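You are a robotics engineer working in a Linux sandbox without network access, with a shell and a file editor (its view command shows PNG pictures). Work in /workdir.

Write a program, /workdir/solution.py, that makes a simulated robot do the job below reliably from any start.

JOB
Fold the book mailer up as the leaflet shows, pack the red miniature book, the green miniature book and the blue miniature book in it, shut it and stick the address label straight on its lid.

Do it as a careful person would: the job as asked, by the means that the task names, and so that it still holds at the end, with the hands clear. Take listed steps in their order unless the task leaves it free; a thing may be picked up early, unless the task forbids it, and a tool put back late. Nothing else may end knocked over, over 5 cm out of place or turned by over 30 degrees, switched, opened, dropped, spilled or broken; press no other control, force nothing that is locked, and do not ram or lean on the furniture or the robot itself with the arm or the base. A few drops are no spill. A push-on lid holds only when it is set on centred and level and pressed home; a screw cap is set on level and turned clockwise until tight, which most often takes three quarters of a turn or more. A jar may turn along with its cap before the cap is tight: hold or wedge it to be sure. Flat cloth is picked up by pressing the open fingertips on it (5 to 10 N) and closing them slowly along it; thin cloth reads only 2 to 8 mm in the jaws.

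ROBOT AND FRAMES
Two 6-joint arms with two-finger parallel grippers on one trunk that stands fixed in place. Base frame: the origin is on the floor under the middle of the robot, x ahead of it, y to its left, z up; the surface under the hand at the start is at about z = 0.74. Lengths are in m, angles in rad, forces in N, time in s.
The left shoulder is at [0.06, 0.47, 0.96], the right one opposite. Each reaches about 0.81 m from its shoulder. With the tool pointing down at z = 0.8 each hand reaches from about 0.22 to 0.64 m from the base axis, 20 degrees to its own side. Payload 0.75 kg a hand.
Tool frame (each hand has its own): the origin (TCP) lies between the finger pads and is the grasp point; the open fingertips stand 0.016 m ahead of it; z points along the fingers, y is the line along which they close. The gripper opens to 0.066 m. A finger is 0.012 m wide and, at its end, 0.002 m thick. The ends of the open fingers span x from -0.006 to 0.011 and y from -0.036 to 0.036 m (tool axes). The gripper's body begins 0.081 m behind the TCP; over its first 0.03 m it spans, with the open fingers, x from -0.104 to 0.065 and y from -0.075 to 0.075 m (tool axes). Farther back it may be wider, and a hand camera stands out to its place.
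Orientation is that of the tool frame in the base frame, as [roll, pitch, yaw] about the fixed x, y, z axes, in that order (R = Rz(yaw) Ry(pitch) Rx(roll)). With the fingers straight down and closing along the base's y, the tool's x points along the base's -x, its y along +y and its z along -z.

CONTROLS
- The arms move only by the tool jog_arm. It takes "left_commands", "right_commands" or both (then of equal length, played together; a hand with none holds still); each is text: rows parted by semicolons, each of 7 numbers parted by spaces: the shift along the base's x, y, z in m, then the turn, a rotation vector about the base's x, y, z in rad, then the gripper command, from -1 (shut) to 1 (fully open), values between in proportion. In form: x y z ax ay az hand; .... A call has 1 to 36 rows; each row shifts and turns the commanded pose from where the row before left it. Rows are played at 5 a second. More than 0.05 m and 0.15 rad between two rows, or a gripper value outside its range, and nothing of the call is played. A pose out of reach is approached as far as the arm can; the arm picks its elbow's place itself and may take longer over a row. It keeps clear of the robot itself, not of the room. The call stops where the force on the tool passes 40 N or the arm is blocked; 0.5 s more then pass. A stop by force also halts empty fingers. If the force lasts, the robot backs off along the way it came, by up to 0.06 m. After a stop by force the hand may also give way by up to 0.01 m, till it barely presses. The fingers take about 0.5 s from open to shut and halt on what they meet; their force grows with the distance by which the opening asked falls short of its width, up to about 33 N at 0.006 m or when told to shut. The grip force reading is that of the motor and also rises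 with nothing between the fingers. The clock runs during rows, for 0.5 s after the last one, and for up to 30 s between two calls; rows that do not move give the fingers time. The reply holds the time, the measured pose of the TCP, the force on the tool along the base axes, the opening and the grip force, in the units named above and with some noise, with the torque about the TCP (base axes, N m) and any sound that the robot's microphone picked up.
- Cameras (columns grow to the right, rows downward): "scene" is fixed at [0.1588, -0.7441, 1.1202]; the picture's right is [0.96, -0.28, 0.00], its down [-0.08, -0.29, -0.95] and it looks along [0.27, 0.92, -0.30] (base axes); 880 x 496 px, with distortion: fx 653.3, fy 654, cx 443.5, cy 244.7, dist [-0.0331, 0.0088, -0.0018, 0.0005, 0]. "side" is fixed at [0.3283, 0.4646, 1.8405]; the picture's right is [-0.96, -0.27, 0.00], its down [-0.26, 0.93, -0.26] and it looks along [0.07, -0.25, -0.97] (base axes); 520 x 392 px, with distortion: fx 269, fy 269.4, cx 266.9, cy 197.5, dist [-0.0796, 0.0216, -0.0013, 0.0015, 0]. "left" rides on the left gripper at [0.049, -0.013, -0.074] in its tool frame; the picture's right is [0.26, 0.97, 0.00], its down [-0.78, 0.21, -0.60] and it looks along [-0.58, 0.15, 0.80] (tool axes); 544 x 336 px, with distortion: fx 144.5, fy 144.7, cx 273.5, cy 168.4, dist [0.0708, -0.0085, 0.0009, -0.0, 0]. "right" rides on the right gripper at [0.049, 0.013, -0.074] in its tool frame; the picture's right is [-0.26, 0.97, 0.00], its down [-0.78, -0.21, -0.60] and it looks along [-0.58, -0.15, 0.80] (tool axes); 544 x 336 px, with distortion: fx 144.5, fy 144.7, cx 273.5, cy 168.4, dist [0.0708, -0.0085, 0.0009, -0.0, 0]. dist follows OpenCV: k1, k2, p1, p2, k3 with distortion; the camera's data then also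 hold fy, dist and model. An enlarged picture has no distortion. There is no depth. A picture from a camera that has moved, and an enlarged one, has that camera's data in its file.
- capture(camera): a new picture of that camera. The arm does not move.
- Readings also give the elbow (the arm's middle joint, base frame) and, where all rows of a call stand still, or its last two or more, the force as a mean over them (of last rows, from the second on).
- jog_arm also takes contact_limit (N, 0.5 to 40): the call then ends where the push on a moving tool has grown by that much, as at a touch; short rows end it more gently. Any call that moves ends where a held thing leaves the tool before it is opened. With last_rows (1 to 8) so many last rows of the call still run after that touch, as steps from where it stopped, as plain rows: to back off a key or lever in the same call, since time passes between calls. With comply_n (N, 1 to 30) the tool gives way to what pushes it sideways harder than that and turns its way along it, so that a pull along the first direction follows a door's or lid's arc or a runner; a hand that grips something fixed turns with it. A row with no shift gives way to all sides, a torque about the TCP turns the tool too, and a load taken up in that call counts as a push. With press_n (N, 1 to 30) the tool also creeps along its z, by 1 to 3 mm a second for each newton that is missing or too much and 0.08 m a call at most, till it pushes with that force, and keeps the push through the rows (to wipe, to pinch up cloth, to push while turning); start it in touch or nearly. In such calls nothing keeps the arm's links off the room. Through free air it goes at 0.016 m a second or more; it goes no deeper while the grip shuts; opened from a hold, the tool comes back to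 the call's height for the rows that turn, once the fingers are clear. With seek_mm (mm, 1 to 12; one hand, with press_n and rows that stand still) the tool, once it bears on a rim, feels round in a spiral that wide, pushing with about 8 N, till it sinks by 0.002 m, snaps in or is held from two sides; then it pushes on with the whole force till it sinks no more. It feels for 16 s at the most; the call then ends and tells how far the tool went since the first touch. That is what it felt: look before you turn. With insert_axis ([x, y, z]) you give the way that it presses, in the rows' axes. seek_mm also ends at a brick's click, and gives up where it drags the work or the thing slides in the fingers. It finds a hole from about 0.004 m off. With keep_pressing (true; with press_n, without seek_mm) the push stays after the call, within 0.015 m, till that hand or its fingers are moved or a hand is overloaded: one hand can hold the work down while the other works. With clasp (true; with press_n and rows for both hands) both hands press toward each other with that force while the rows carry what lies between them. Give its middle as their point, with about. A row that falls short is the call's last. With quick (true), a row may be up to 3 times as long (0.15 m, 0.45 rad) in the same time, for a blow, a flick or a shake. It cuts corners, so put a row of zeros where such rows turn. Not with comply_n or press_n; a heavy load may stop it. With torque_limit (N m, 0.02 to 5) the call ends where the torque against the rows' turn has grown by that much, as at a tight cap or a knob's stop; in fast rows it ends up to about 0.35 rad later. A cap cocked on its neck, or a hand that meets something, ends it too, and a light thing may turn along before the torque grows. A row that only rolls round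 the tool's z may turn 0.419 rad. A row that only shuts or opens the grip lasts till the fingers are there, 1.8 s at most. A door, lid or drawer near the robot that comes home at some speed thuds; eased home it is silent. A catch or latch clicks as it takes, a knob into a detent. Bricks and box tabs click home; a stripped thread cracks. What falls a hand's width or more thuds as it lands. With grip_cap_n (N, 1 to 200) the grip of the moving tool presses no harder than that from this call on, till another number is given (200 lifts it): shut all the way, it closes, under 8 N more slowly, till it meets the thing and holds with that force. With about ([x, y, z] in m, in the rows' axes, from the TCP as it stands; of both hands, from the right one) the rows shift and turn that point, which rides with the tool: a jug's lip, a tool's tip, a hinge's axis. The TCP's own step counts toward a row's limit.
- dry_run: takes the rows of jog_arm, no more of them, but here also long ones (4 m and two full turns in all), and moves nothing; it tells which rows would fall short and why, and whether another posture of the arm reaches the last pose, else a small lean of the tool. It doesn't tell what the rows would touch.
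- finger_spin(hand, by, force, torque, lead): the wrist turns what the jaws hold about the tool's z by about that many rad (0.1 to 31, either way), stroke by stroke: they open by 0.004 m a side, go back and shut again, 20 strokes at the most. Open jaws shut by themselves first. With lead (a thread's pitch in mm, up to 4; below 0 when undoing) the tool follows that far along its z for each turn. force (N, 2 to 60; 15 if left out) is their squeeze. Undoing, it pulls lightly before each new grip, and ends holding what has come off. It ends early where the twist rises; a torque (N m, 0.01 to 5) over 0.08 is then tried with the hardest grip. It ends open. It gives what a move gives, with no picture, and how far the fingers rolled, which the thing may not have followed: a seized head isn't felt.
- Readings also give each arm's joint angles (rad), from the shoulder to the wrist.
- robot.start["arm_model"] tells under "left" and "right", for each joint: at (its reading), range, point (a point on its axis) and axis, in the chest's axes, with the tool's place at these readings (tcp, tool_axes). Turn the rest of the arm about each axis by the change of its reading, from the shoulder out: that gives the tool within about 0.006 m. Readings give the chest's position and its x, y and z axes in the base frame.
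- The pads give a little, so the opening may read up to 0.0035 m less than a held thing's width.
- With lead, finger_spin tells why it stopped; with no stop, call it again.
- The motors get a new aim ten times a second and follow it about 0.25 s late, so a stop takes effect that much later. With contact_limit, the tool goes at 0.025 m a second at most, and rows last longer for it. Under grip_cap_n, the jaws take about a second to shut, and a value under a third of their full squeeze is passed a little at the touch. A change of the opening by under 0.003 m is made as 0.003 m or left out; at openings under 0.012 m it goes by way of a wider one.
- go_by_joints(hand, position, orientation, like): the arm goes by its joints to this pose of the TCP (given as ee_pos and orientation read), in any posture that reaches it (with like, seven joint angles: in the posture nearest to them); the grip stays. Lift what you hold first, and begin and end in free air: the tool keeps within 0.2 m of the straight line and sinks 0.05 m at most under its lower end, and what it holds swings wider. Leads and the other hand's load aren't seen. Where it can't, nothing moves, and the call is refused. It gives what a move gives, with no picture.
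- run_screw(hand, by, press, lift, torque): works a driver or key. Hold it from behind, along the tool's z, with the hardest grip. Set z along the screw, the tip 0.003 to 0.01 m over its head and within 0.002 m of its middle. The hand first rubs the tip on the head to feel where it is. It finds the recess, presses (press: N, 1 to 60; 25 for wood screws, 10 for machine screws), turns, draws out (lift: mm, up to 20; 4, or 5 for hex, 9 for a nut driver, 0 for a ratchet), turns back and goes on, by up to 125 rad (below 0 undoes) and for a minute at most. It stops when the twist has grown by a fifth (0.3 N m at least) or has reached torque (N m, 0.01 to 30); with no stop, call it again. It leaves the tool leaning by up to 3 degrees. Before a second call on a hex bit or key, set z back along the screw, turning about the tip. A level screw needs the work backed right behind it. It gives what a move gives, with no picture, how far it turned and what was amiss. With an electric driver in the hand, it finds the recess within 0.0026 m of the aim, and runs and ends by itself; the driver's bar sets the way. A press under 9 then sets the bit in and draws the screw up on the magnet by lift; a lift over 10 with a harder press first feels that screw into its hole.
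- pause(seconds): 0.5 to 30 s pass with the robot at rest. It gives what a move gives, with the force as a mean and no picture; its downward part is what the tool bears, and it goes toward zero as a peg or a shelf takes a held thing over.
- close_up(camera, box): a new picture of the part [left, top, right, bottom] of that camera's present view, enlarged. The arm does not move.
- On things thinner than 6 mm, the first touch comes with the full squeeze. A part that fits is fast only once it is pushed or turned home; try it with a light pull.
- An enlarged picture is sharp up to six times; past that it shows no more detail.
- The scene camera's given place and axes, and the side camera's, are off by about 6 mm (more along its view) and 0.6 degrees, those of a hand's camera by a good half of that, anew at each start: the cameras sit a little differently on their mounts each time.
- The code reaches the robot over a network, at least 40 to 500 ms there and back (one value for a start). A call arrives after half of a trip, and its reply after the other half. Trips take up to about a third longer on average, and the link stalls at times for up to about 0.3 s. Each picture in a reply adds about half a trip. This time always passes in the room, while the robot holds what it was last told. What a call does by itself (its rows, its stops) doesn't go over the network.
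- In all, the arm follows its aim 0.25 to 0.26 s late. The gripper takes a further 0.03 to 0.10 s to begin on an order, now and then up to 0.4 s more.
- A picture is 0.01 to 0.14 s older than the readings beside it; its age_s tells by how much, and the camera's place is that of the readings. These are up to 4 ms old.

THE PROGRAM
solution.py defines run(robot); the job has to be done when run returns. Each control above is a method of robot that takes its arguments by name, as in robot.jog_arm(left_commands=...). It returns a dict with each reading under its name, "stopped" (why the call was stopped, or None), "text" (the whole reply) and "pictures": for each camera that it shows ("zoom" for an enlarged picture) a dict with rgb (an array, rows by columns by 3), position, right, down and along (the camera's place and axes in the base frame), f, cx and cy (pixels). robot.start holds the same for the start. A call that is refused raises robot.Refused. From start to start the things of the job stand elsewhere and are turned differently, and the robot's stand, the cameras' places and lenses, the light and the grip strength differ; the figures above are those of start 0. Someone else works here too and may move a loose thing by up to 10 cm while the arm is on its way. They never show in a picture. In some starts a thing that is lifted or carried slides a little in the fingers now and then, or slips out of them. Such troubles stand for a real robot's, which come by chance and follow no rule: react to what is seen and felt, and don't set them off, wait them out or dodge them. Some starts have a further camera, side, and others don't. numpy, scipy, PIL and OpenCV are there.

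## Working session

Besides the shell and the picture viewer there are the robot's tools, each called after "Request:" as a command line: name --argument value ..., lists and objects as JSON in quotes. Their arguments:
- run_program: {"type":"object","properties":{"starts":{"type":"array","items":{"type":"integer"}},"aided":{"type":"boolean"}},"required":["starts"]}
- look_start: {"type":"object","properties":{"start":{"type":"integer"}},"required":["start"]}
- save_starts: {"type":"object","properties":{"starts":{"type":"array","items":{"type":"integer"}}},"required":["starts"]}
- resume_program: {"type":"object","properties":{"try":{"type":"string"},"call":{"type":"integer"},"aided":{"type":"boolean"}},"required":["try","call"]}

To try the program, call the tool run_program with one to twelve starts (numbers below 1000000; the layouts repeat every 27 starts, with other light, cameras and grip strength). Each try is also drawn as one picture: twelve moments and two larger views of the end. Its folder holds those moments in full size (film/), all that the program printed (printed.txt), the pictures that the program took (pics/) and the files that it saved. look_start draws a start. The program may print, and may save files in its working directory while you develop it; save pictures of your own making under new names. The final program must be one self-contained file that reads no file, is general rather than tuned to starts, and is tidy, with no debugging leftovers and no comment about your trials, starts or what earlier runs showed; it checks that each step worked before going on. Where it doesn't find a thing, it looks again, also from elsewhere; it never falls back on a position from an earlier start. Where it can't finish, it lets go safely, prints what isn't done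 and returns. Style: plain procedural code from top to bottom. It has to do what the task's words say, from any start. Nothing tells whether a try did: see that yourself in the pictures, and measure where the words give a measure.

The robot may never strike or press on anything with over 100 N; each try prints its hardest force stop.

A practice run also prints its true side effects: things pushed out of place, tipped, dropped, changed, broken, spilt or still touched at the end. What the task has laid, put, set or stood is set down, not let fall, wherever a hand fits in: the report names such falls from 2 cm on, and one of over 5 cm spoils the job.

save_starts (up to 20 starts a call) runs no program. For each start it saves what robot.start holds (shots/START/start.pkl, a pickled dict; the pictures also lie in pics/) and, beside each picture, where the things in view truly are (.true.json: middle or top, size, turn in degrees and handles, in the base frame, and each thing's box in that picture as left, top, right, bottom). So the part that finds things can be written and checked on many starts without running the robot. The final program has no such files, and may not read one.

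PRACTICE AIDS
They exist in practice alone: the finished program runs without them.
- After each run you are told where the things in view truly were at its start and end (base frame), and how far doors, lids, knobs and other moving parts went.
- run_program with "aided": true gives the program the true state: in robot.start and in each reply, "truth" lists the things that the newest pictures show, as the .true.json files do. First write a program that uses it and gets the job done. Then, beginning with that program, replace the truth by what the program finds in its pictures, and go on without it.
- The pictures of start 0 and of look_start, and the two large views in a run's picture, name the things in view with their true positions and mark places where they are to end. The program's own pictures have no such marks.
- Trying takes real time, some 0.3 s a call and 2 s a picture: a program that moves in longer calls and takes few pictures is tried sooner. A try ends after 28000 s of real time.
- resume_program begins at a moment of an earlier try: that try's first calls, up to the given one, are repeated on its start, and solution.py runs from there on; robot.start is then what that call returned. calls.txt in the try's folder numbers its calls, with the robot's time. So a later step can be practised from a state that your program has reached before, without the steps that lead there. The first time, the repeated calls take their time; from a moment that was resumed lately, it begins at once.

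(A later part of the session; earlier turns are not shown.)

```bash
cd /workdir && cat exp/e15.py
```

```text
def run(robot):
    robot=begin(robot); S['folds']={}
    hand,holder='left','right'
    on_lid,upright=pointing(140,20,20),pointing(180,14,90); finger=lower_finger(upright)
    go({holder: pose(holder, (75, 170, 20), on_lid)[:3], hand: pose(hand, (153, 174, 12), upright, 36, finger)[:3]}, True)
    hold(holder, 75, 170, on_lid, brace=(-3, 0))
    ok, path = scoop(hand, 'right wing', (146, 174), upright, 30, 9); a=angles((-120,174,20))['Lw']
    move(hand, path(18, 4), path(12, 0, 8), speed=0.03); print(a,'->',angles((-120,174,20))['Lw'])
    def arc(a):
        x,r=swung('right wing',a,(139,174,0)); return pose(hand,x,pointing(180,35,90),40,finger)
    move(hand,pose(hand,(152,174,3),pointing(180,30,90),40,finger),arc(4))
    last=4
    for top in (35,55,75,95,115,135,155):
        follow(hand,arc,last,top,finger); a=angles((-120,174,20))['Lw']; last=max(4,top-62)
        move(hand,*[arc(x) for x in np.linspace(top,last,5)],speed=0.1); b=angles((-120,174,20))['Lw']
        if top in (95,155): robot.pause(seconds=15); print('  later',angles((-120,174,20))['Lw'])
        print('wing',top,a,'->',b)
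    move(hand,pose(hand,(150,174,90),upright,40,finger),speed=0.1); unload(holder,rise=60)
    H=pointing(150,22,90)
    go({holder: pose(holder, (60, -10, 20), H)[:3], hand: pose(hand, (241, -25, 70), upright, 36, finger)[:3]}, True)
    move(hand,pose(hand, (241, -25, 12), upright, 36, finger),speed=0.1); settle([hand])
    hold(holder,60,-10,H); cheat(tag='held')
    get=lambda:[angles((-150,0,40)).get(k) for k in ('Lo',)]+[[t['now'] for t in S['truth'] if t['name'][12:] in ('left wall top','left inner wall')] if not MOCK else 0]
    ok, path = scoop(hand, 'right outer', (234.2, -25), upright, 22, 5); a=get()
    move(hand, path(12, 2), path(5, 0, 8), speed=0.03); print(ok,a,'->',get())
    def arc(a):
        x,r=swung('right outer',a,(220,-25,0)); return pose(hand,x,pointing(180,20+min(a,90)*0.3,90),66,finger)
    move(hand,pose(hand,(240,-25,3),pointing(180,20,90),66,finger),arc(2))
    last=2
    for top in (35,55,75,95,115):
        follow(hand,arc,last,top,finger,speed=0.1); a=get(); last=max(2,top-62)
        move(hand,*[arc(x) for x in np.linspace(top,top-25,4)],*[pose(hand,swung('right outer',x,(245,-25,0))[0],pointing(180,25,90),30,finger) for x in [last]],speed=0.1); print('flap',top,a,'->',get())
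```

Request:
resume_program --try "008_start15" --call 21 --aided true

```text
start 15: the program ran to its end; ended at 203 s after 90 calls; force stops 0; side effects: parcel is still touched; picture: runs/028_start15/film.png
truly, at the start (base frame, m): book mailer middle [0.338, 0.037, 0.741], turned -91.0 degrees; miniature book middle [0.586, 0.341, 0.76], turned 4.0 degrees; book mailer inside top [0.342, 0.036, 0.743], turned -91.0 degrees; miniature book middle [0.572, 0.448, 0.76], turned 7.0 degrees; miniature book middle [0.559, 0.555, 0.76], turned 10.0 degrees; address label middle [0.358, -0.263, 0.815], turned -94.0 degrees; book mailer back wall middle [0.422, 0.036, 0.741], turned to -0.0 degrees (shut 90.0, open 0.0); book mailer right outer wall middle [0.337, -0.098, 0.741], turned to -0.0 degrees (shut 90.0, open 0.0); book mailer front wall middle [0.256, 0.037, 0.741], turned to 0.0 degrees (shut 90.0, open 0.0); book mailer right back ear middle [0.419, -0.087, 0.741], turned to 0.0 degrees (shut 90.0, open 0.0); book mailer right front ear middle [0.256, -0.085, 0.741], turned to -0.0 degrees (shut 90.0, open 0.0); book mailer right wall top middle [0.337, -0.133, 0.741], turned to -0.0 degrees (shut 90.0, open 0.0); book mailer lid middle [0.503, 0.035, 0.741], turned to -0.0 degrees (shut 90.0, open 0.0); book mailer right inner wall middle [0.336, -0.167, 0.741], turned to -0.0 degrees (shut 90.0, open 0.0); book mailer right lid wing middle [0.502, -0.08, 0.741], turned to 0.0 degrees (shut 90.0, open 0.0); book mailer left outer wall middle [0.34, 0.172, 0.741], turned to -0.0 degrees (shut 90.0, open 0.0)
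truly, at the end (base frame, m): book mailer middle [0.34, 0.038, 0.741], turned -90.0 degrees; miniature book middle [0.586, 0.341, 0.76], turned 4.0 degrees; book mailer inside top [0.344, 0.037, 0.743], turned -90.0 degrees; miniature book middle [0.572, 0.448, 0.76], turned 7.0 degrees; miniature book middle [0.559, 0.555, 0.76], turned 10.0 degrees; address label middle [0.358, -0.263, 0.815], turned -94.0 degrees; book mailer right outer wall middle [0.338, -0.097, 0.742], turned to 0.0 degrees (shut 90.0, open 0.0); book mailer right front ear middle [0.257, -0.084, 0.742], turned to 0.0 degrees (shut 90.0, open 0.0); book mailer front wall middle [0.257, 0.038, 0.742], turned to 0.0 degrees (shut 90.0, open 0.0); book mailer right wall top middle [0.338, -0.132, 0.742], turned to -0.0 degrees (shut 90.0, open 0.0); book mailer right back ear middle [0.42, -0.086, 0.742], turned to 0.1 degrees (shut 90.0, open 0.0); book mailer back wall middle [0.423, 0.037, 0.741], turned to 0.0 degrees (shut 90.0, open 0.0); book mailer right inner wall middle [0.338, -0.166, 0.742], turned to -0.0 degrees (shut 90.0, open 0.0); book mailer left wall top middle [0.341, 0.207, 0.742], turned to 0.1 degrees (shut 90.0, open 0.0); book mailer left inner wall middle [0.341, 0.241, 0.742], turned to 0.2 degrees (shut 90.0, open 0.0); book mailer left outer wall middle [0.341, 0.173, 0.741], turned to -0.0 degrees (shut 90.0, open 0.0)
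truly, parts that move: book mailer back wall turns from 90 (shut) to 0 (open) degrees: -0 at the start, -0 to -0 on the way, 0 at the end; book mailer right outer wall turns from 90 (shut) to 0 (open) degrees: -0 at the start, -0 to -0 on the way, 0 at the end; book mailer front wall turns from 90 (shut) to 0 (open) degrees: 0 at the start, 0 to 0 on the way, 0 at the end; book mailer right back ear turns from 90 (shut) to 0 (open) degrees: 0 at the start, 0 to 0.1 on the way, 0.1 at the end; book mailer right front ear turns from 90 (shut) to 0 (open) degrees: -0 at the start, -0 to -0 on the way, 0 at the end; book mailer right wall top turns from 90 (shut) to 0 (open) degrees: -0 at the start, -0 to -0 on the way, -0 at the end; book mailer lid turns from 90 (shut) to 0 (open) degrees: -0 at the start, -0 to -0 on the way, 0 at the end; book mailer right inner wall turns from 90 (shut) to 0 (open) degrees: -0 at the start, -0 to -0 on the way, -0 at the end
5.5 -> 5.5
wing 35 38.8 -> 17.3
wing 55 57.8 -> 27.4
wing 75 75.2 -> 39.7
  later 50.1
wing 95 96.4 -> 50.1
wing 115 116.6 -> 62.3
wing 135 137.0 -> 74.4
  later 89.4
wing 155 154.1 -> 89.6
  held  | [339.2  37.  -90.4]
True [11.9, [10.6, 11.3]] -> [0.6, [-0.5, -0.5]]
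flap 35 [-0.0, [0.1, 0.2]] -> [-0.0, [0.2, 0.1]]
flap 55 [-0.0, [0.1, 0.2]] -> [-0.0, [0.2, 0.1]]
flap 75 [-0.0, [0.1]] -> [-0.0, [0.2, 0.1]]
flap 95 [-0.0, [0.1]] -> [-0.0, [0.2, 0.1]]
flap 115 [-0.0, []] -> [-0.0, [0.1, 0.2]]
```

```bash
cd /workdir
cat dev/a_head.py dev/b_arm.py dev/d_cal.py dev/e_fold.py
```

```text
import numpy as np
import cv2
from scipy.ndimage import map_coordinates
from scipy.optimize import least_squares
from scipy.spatial.transform import Rotation

MM = 0.001
TABLE = 0.74
HANDS = ('left', 'right')
SIDE = {'left': -1, 'right': 1}
OTHER = {'left': 'right', 'right': 'left'}
UP = np.array([0.0, 0.0, 1.0])


class Trouble(Exception):
    """A step that could not be completed."""


def turn(vector):
    """Rotation matrix of a rotation vector."""
    return cv2.Rodrigues(np.array(vector, float))[0]


def turn_of(matrix):
    return Rotation.from_matrix(matrix).as_rotvec()


def about_z(angle):
    return turn([0, 0, angle])


def unit(v):
    v = np.asarray(v, float)
    return v / np.linalg.norm(v, axis=-1, keepdims=True)


def cross(a, b):
    return a[..., [1, 2, 0]] * b[..., [2, 0, 1]] - a[..., [2, 0, 1]] * b[..., [1, 2, 0]]


# ---------------------------------------------------------------- arms

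JOINTS = [0, 1, 3, 4, 5, 6]
TIP = np.array([0.0035, 0.0, 0.017])
OPEN = 0.066
FRICTION = np.radians([0.22, 0.75, 0.5, 0.2, 0.25, 0.2])
SAG = np.radians([0.0, 0.125, 0.06, 0.2, 0.2, 0.0])
STIFFNESS = np.array([72.0, 235.0, 275.0, 45.0, 108.0, 10.0])
PIVOT = np.array([0.35, 0.0, TABLE])
FREE = np.zeros(3)
S = {}


def chain(hand, q):
    """Tool pose, joint points and joint axes that the motors' angles q stand for."""
    m = S['model'][hand]
    R, t, points, axes = np.eye(3), np.zeros(3), [], []
    for a, p, dq in zip(m['axis'], m['point'], q - m['at']):
        axes.append(R @ a)
        points.append(R @ p + t)
        r = turn(a * dq)
        t, R = t + R @ (p - r @ p), R @ r
    return R @ m['tcp'] + t, R @ m['tool'], np.array(points), np.array(axes)


def solve(hand, p, R, q):
    """Motor angles near q for a read pose; None where it is out of reach."""
    q = q.copy()
    for _ in range(60):
        P, Q, points, axes = chain(hand, q)
        e = np.r_[p - P, 0.2 * turn_of(R @ Q.T)]
        if np.abs(e).max() < 2e-6:
            return q
        J = np.c_[cross(axes, P - points), 0.2 * axes].T
        dq = np.linalg.solve(J.T @ J + 1e-7 * np.eye(6), J.T @ e)
        q += dq * min(1.0, 0.3 / np.abs(dq).max())
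    return None


def true_pose(hand, q, cal=None):
    """Tool pose at the motor angles q, corrected by the calibration."""
    cal = S['cal'][hand] if cal is None else cal
    p, R = chain(hand, q + cal[:6])[:2]
    B = turn(cal[9:12])
    return B @ (p - PIVOT) + PIVOT + cal[6:9], B @ R


def true_solve(hand, p, R, q):
    cal = S['cal'][hand]
    B = turn(cal[9:12])
    q = solve(hand, B.T @ (p - PIVOT - cal[6:9]) + PIVOT, B.T @ R, q + cal[:6])
    if q is None:
        return None
    q -= cal[:6]
    low, high = S['model'][hand]['range'].T
    return q if np.all((q > low + 0.03) & (q < high - 0.03)) else None


def weight_torque(hand, q):
    p, R, points, axes = chain(hand, q)
    masses = [(0.8, (points[1] + points[2]) / 2, 1), (0.85, points[3], 2), (0.25, points[4], 3),
              (0.7, p - 0.11 * R[:, 2] - 0.015 * R[:, 0], 5)]
    torque = np.zeros(6)
    for mass, centre, last in masses:
        torque[:last + 1] += (cross(centre - points, -9.8 * mass * UP) * axes).sum(1)[:last + 1]
    return torque


def take_readings(reply):
    S['reply'] = reply
    for hand in HANDS:
        p = np.array(reply[hand + '_ee_pos'])
        R = Rotation.from_euler('xyz', reply[hand + '_orientation']).as_matrix()
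        q = np.array(reply[hand + '_joint angles'])[JOINTS]
        fine = solve(hand, p, R, q)
        S['q'][hand] = fine if fine is not None and np.abs(fine - q).max() < 0.01 else q
        S['read'][hand] = (p, R)


def start_arms(robot):
    start = robot.start
    S.update(robot=robot, model={}, q={}, read={}, aim={}, command={}, way={}, trim={}, cal={}, grip={}, push={})
    for hand in HANDS:
        m = start['arm_model'][hand]
        U, _, V = np.linalg.svd(np.array(m['tool_axes']).T)
        chest = np.array(start['chest position']).round(3)
        S['model'][hand] = dict(axis=unit(np.array(m['axis'])[JOINTS]), point=np.array(m['point'])[JOINTS] + chest,
                                at=np.array(m['at'])[JOINTS], range=np.array(m['range'])[JOINTS],
                                tcp=np.array(m['tcp']) + chest, tool=U @ V)
        S['cal'][hand] = np.zeros(18)
        S['way'][hand] = np.zeros(6)
        S['trim'][hand] = np.zeros((2, 6))
        S['grip'][hand] = OPEN
        S['push'][hand] = FREE
    take_readings(start)


def jump(hand, q):
    """Go to the motor angles q by the joints, through free air."""
    p, R = chain(hand, q)[:2]
    like = np.zeros(7)
    like[JOINTS] = q
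    take_readings(S['robot'].go_by_joints(hand=hand, position=p.tolist(), like=like.tolist(),
                                          orientation=Rotation.from_matrix(R).as_euler('xyz').tolist()))
    S['command'][hand], S['aim'][hand] = (p, R), q.copy()
    S['way'][hand] = np.zeros(6)


def levers(hand, q):
    """Joint torques for each newton that the fingertips push with, along the base's axes."""
    p, R, points, axes = chain(hand, q)
    return cross(axes, p + R @ TIP - points)


def lead(hand, q, way, push):
    """How far the command has to lead the angles q against weight and friction, and to push."""
    trim = S['trim'][hand]
    return (-SAG * weight_torque(hand, q) + way * FRICTION + (trim[1] * (1 + way) + trim[0] * (1 - way)) / 2
            + levers(hand, q) @ push / STIFFNESS)


def felt(hand):
    """The push of the fingertips, reckoned from how far the joints lag behind their command."""
    q = S['q'][hand]
    command = solve(hand, *S['command'][hand], q)
    torque = (command - q - lead(hand, q, S['way'][hand], np.zeros(3))) * STIFFNESS
    noise = STIFFNESS * FRICTION
    return np.linalg.lstsq(levers(hand, q) / noise[:, None], torque / noise, rcond=None)[0]


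def play(tracks, **options):
    """Play rows of (motor angles, opening) for one hand or both; returns why it stopped, or None."""
    count = max(len(rows) for rows in tracks.values())
    for first in range(0, count, 36):
        commands = {}
        for hand, rows in tracks.items():
            text = []
            for k in range(first, min(count, first + 36)):
                q, gap, push = rows[min(k, len(rows) - 1)]
                step = q - S['aim'][hand]
                S['way'][hand] = np.clip(S['way'][hand] + step / np.radians(0.08), -1, 1)
                p, R = chain(hand, q + lead(hand, q, S['way'][hand], push))[:2]
                p0, R0 = S['command'][hand]
                shift, spin = p - p0, turn_of(R @ R0.T)
                part = 1 / max(1.0, np.linalg.norm(shift) / 0.049, np.linalg.norm(spin) / 0.149)
                shift, spin = (shift * part).round(6), (spin * part).round(6)
                text.append(' '.join('%.6f' % x for x in [*shift, *spin, 2 * gap / OPEN - 1]))
                S['command'][hand], S['aim'][hand], S['grip'][hand] = (p0 + shift, turn(spin) @ R0), q, gap
                S['push'][hand] = push
            commands[hand + '_commands'] = ';'.join(text)
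        reply = S['robot'].jog_arm(**commands, **options)
        take_readings(reply)
        short = [hand for hand in tracks if hand + ' hand out of reach' in reply['text']]
        if reply['stopped'] or short:
            why = reply['stopped'] or next(line for line in reply['text'].split('\n') if 'out of reach' in line)
            print('stopped:', why)
            for hand in (tracks if reply['stopped'] else short):
                jump_state(hand)
            return why
    return None


def jump_state(hand):
    S['command'][hand], S['aim'][hand] = S['read'][hand], S['q'][hand].copy()
    S['way'][hand], S['push'][hand] = np.zeros(6), FREE


def settle(hands, within=0.7 * MM, tries=3):
    """In free air: correct the commands until the hands stand where they were sent."""
    for attempt in range(tries + 1):
        late = {}
        for hand in hands:
            aim, q = S['aim'][hand], S['q'][hand]
            miss = aim - q
            for j in np.flatnonzero(np.abs(S['way'][hand]) > 0.99):
                S['trim'][hand][int(S['way'][hand][j] > 0), j] += np.clip(0.7 * miss[j], -0.006, 0.006)
            if np.linalg.norm(chain(hand, aim)[0] - chain(hand, q)[0]) > within and attempt < tries:
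                S['way'][hand] = np.where(np.abs(miss) > np.radians(0.06), np.sign(miss), S['way'][hand])
                late[hand] = [(aim, S['grip'][hand], FREE)] * 2
        if not late or play(late):
            return


def glide(hand, poses, speed=0.04, spin=0.5):
    """Rows that lead in straight lines through true tool poses (place, axes, opening, push), at speed m/s."""
    q = S['aim'][hand]
    p0, R0 = true_pose(hand, q)
    gap0, push0 = S['grip'][hand], S['push'][hand]
    rows = []
    for p, R, gap, push in poses:
        swing = turn_of(R @ R0.T)
        n = max(1, int(np.ceil(5 * max(np.linalg.norm(p - p0) / speed, np.linalg.norm(swing) / spin,
                                       np.linalg.norm(push - push0) / 30) - 0.01)))
        for f in np.arange(1, n + 1) / n:
            q = true_solve(hand, p0 + f * (p - p0), turn(f * swing) @ R0, q)
            if q is None:
                raise Trouble('the %s hand cannot reach %s' % (hand, np.round(p, 3)))
            rows.append((q, gap0 + f * (gap - gap0), push0 + f * (push - push0)))
        p0, R0, gap0, push0 = p, R, gap, push
    return rows


def posture(hand, p, R):
    """Motor angles for a true tool pose, with the wrist bent downward."""
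    shoulder = S['model'][hand]['point'][1]
    wrist = p - 0.2 * R[:, 2] - shoulder
    best = None
    for roll in (0.0, 1.3, -1.3):
        for twist in (0.0, 2.0, -2.0):
            seed = np.array([np.arctan2(wrist[1], wrist[0]) * SIDE[hand], 0.3, 1.4, roll, 1.0, twist])
            q = true_solve(hand, p, R, seed)
            if q is not None and q[4] > 0 and (best is None or abs(q[3]) < abs(best[3]) - 0.01):
                best = q
        if best is not None:
            return best
    raise Trouble('the %s hand cannot reach %s' % (hand, np.round(p, 3)))


def swing_to(hand, p, R, gap=None, push=None):
    """Rows through free air: the tool goes straight while the wrist's joints turn evenly."""
    q0, q1 = S['aim'][hand], posture(hand, p, R)
    gap = S['grip'][hand] if gap is None else gap
    p0 = true_pose(hand, q0)[0]
    fine = []
    for f in np.linspace(0, 1, 25):
        q = q0 + f * (q1 - q0)
        for _ in range(3):
            P, _, points, axes = chain(hand, q)
            J = cross(axes, P - points)[:3].T
            e = p0 + f * (p - p0) - true_pose(hand, q)[0]
            q[:3] += np.linalg.solve(J.T @ J + 1e-4 * np.eye(3), J.T @ e)
        fine.append(q)
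    fine = np.array(fine)
    poses = [chain(hand, q)[:2] for q in fine]
    cost = [max(np.linalg.norm(b[0] - a[0]) / 0.03, np.linalg.norm(turn_of(b[1] @ a[1].T)) / 0.125, np.abs(dq).max() / 0.2)
            for a, b, dq in zip(poses, poses[1:], np.diff(fine, axis=0))]
    run = np.r_[0, np.cumsum(cost)] + np.arange(25) * 1e-6
    n = int(np.ceil(run[-1]))
    marks = np.r_[np.arange(1, n) / n, 1 - 0.4 / n, 1 - 0.1 / n, 1] * run[-1]
    return [(np.array([np.interp(m, run, fine[:, j]) for j in range(6)]), gap, FREE) for m in marks]


def pointing(azimuth, lean, roll=0.0):
    """Tool axes: fingers down, leaning toward the azimuth, rolled about themselves (degrees)."""
    a, l, r = np.radians([azimuth, lean, roll])
    return about_z(a) @ turn([0, -l, 0]) @ np.diag([-1.0, 1.0, -1.0]) @ about_z(r)


def go(targets, exact=False):
    """Move one hand or both through free air to (place, axes[, opening])."""
    stopped = play({hand: swing_to(hand, *target) for hand, target in targets.items()})
    if exact and not stopped:
        settle(list(targets))
    return stopped


def mirror(hand, u, v, z, azimuth, lean, roll):
    """A tool pose given for the right hand in base axes, mirrored for the left."""
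    s = SIDE[hand]
    return np.array([u, v * s, z]), pointing(azimuth * s, lean, roll * s)


def survey(robot):
    """Find the blank and calibrate the arms and cameras on it."""
    start_arms(robot)
    start_cameras(robot.start)
    pics = robot.start['pictures']
    S['box'] = blank_guess([pic for name, pic in pics.items() if name != 'left'])
    sights = [sight_blank(pics['right'], S['box'], 7.5)]
    for hand in ('left', 'right'):
        jump(hand, posture(hand, *mirror(hand, 0.33, -0.22, 0.96, 40, 5, 0)))
    sights += [sight_blank(look(name), S['box'], 7.5) for name in pics]
    print([(s['used'], s['seen']) for s in sights], calibrate(sights).round(1))
    for view in [(0.30, -0.15, 0.88, 90, 30, 0), (0.42, -0.16, 0.86, 120, 25, 60), (0.44, -0.14, 0.88, 80, 5, -70),
                 (0.33, -0.12, 0.87, 0, 25, -50), (0.30, -0.16, 0.85, 50, 0, 10)]:
        go({hand: mirror(hand, view[0], view[1] + SIDE[hand] * np.clip(S['box'][1], -0.04, 0.04), *view[2:]) for hand in HANDS})
        sights += [sight_blank(look(hand), S['box'], 3) for hand in HANDS]
        m = calibrate(sights)
    print([(s['used'], s['seen']) for s in sights], m.round(1))
    S['sights'] = sights



def own_side(hand):
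    """The mailer's origin on the table and its axes, mirrored so that u points to this hand's side."""
    o, B = box_frame()
    return o - HALF * UP, B * [SIDE[hand], 1, 1]


def pose(hand, point, axes, gap=0.0, finger=0, push=(0, 0, 0)):
    """Tool pose with the fingertips (or one of them) at a point (u, v, height in mm) on the hand's own side."""
    o, B = own_side(hand)
    R = B @ axes
    return (o + B @ np.array(point, float) * MM - R @ (TIP + [0, finger * gap * MM / 2, 0]), R * [1, SIDE[hand], 1],
            gap * MM, B @ np.array(push, float))


def tip_of(hand, target, finger=0):
    o, B = own_side(hand)
    return B.T @ (target[0] + target[1] @ (TIP + [0, SIDE[hand] * finger * target[2] / 2, 0]) - o) / MM


def tip(hand, finger=0):
    """Where the fingertips (or one of them) are: u, v and height in mm, on the hand's own side."""
    return tip_of(hand, (*true_pose(hand, S['q'][hand]), S['grip'][hand]), finger)


def lower_finger(axes):
    return -np.sign(axes[2, 1])


def swung(name, angle, point):
    """Where a point (u, v, height in mm) of the flat blank gets to as one crease folds, and the turn."""
    panel = PANELS[name]
    r, pivot = turn(panel['axis'] * np.radians(angle)), (panel['pivot'] + HALF * UP) / MM
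    return pivot + r @ (np.array(point, float) - pivot), r


def facing(along, closing):
    """Tool axes with the fingers along one direction and closing as nearly as possible along another."""
    z = unit(along)
    x = unit(cross(np.asarray(closing, float), z))
    return np.array([x, cross(z, x), z]).T



# ---------------------------------------------------------------- working on the mailer


def move(hand, *poses, **pace):
    return play({hand: glide(hand, poses, **pace)})


def withdraw(hand, by, speed=0.12):
    """Draw the fingers back along themselves by so many mm."""
    p, R = true_pose(hand, S['aim'][hand])
    return move(hand, (p - by * MM * R[:, 2], R, S['grip'][hand], FREE), speed=speed)


def hold(hand, u, v, axes, force=22, brace=(0, 0)):
    """Press the mailer onto the table with the shut fingertips."""
    move(hand, pose(hand, (u, v, 6), axes), pose(hand, (u, v, 3.5), axes, push=(0, 0, -3)), speed=0.06)
    move(hand, pose(hand, (u, v, 3.5), axes, push=(*brace, -force)))


def follow(hand, path, start, end, finger=0, speed=0.05, within=1.0, stray=None):
    """Lead a fingertip along path(angle) until it has truly come to the end; False if it strays off the path."""
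    goal = tip_of(hand, path(end), finger)
    tangent = tip_of(hand, path(end + 0.5), finger) - tip_of(hand, path(end - 0.5), finger)
    aim = end
    for _ in range(5):
        steps = np.linspace(start, aim, 2 + int(abs(aim - start) / 6))[1:]
        if move(hand, *[path(a) for a in steps], speed=speed):
            return False
        miss = goal - tip(hand, finger)
        lag = miss @ tangent / (tangent @ tangent)
        if stray is not None and miss @ stray < -1:
            return False
        if lag < within:
            return True
        start, aim = aim, min(aim + 1.3 * lag, end + 35)
    return lag < 3 * within


def scoop(hand, name, point, axes, angle, force):
    """Raise a flat panel by friction: one fingertip on the table presses on its edge, then rises with it."""
    inward, finger, point = cross(PANELS[name]['axis'], UP), lower_finger(axes), np.array([*point, 0.0])

    def path(a, push=force, out=0.0, down=0.0):
        x, r = swung(name, a, point - out * inward)
        return pose(hand, x, axes, 36, finger, push * r @ inward - down * UP)

    move(hand, pose(hand, point - 4 * inward + 3 * UP, axes, 36, finger), path(0, 0, 3, 2), path(0, 3, 0, 3),
         path(0, force, 0, 2), speed=0.02)
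    return follow(hand, path, 0, angle, finger, speed=0.02, stray=inward / 7), path


def unload(*hands, rise=18):
    """Take the push off the fingertips, then lift them straight up."""
    rows = {}
    for hand in hands:
        p, R = true_pose(hand, S['aim'][hand])
        p = np.r_[true_pose(hand, S['q'][hand])[0][:2], p[2]]
        gap = S['grip'][hand]
        rows[hand] = glide(hand, [(p, R, gap, FREE), (p + 4 * MM * UP, R, gap, FREE), (p + rise * MM * UP, R, gap, FREE)], 0.1)
    play(rows)


def slide(target, u=135):
    """Slide the open mailer over the table with a fingertip on either side flap."""
    start, axes = S['box'].copy(), pointing(160, 15)

    def fingers(part, height, force):
        S['box'] = start + part * (target - start)
        return {hand: pose(hand, (u, 0, height), axes, push=(0, 0, -force)) for hand in HANDS}

    def together(*stages, speed=0.04):
        play({hand: glide(hand, [stage[hand] for stage in stages], speed) for hand in HANDS})

    go({hand: t[:3] for hand, t in fingers(0, 20, 0).items()}, True)
    together(fingers(0, 5, 0), fingers(0, 3.5, 6))
    far = np.linalg.norm(target[:2] - start[:2]) + u * MM * abs(target[2] - start[2])
    together(*[fingers(f, 3.5, 6) for f in np.linspace(0, 1 + 6 * MM / max(far, 0.02), 2 + int(far / 0.007))[1:]])
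    S['box'] = target.copy()
    print('    slid', [tip(hand) for hand in HANDS])
    unload(*HANDS, rise=30)


def raise_back(hand):
    """Get a finger under the lid by its wing and swing lid and back wall up."""
    holder = OTHER[hand]
    on_lid, on_base = pointing(140, 20, 20), pointing(130, 22, -40)
    upright, flat = pointing(172, 14, 90), pointing(180, 55, 90)
    finger = lower_finger(upright)
    go({holder: pose(holder, (75, 170, 20), on_lid)[:3], hand: pose(hand, (153, 174, 12), upright, 36, finger)[:3]}, True)
    hold(holder, 75, 170, on_lid, brace=(-3, 0))
    cheat(hand, tag='held')
    ok, path = scoop(hand, 'right wing', (146, 174), upright, 23, 9)
    move(hand, path(12, 4), path(8, 0, 8), speed=0.03)
    unload(holder)

    def under(u, height):
        return pose(hand, (u, 180, height), flat, 66, finger)

    go({hand: under(154, 12)[:3], holder: pose(holder, (20, -10, 20), on_base)[:3]}, True)
    hold(holder, 20, -10, on_base)
    cheat(hand, tag='held')
    move(hand, under(151, 4), under(148, 2), under(136, 2), speed=0.02)
    move(hand, under(86, 3))

    def arc(a, u=86):
        x, r = swung('back', a, (u, 180, 0))
        return pose(hand, x, facing(pointing(180, 55 + 15 * min(1, a / 45))[:, 2], -finger * r[:, 2]), 66, finger)

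    assume(back=70)
    move(hand, *[arc(a) for a in np.linspace(5, 76, 10)], speed=0.08)
    cheat(tag='up')
    assume(back=50)
    move(hand, arc(60), arc(45), speed=0.08)
    withdraw(hand, 75)
    unload(holder, rise=40)


def raise_front(hand):
    """Lift the front wall's edge by friction, then reach under it and fold it up halfway."""
    holder, on_base, upright = OTHER[hand], pointing(173, 26, 152), pointing(90, 12, -90)
    finger = lower_finger(upright)
    go({holder: pose(holder, (-12, 12, 20), on_base)[:3], hand: pose(hand, (25, -121, 12), upright, 36, finger)[:3]}, True)
    hold(holder, -12, 12, on_base, force=26, brace=(0, -4))
    cheat(hand, tag='held')
    ok, path = scoop(hand, 'front', (25, -114.3), upright, 28, 14)
    cheat(tag=ok)
    move(hand, path(18, 5), path(12, 0, 7), speed=0.03)
    cheat(tag='rest')

    def arc(a):
        x, r = swung('front', a, (25, -104, 0))
        return pose(hand, x, pointing(90, 20 + 0.3 * a, -90), 36, finger)

    move(hand, pose(hand, (25, -118, 3), pointing(90, 20, -90), 36, finger), arc(4), speed=0.03)
    assume(front=60)
    follow(hand, arc, 4, 56, finger)
    cheat(hand, tag='second')
    move(hand, arc(30))
    assume(front=45)
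    cheat(tag='rest')
    move(hand, pose(hand, (25, -115, 75), pointing(90, 20, -90), 36, finger), speed=0.08)
    unload(holder, rise=60)
```

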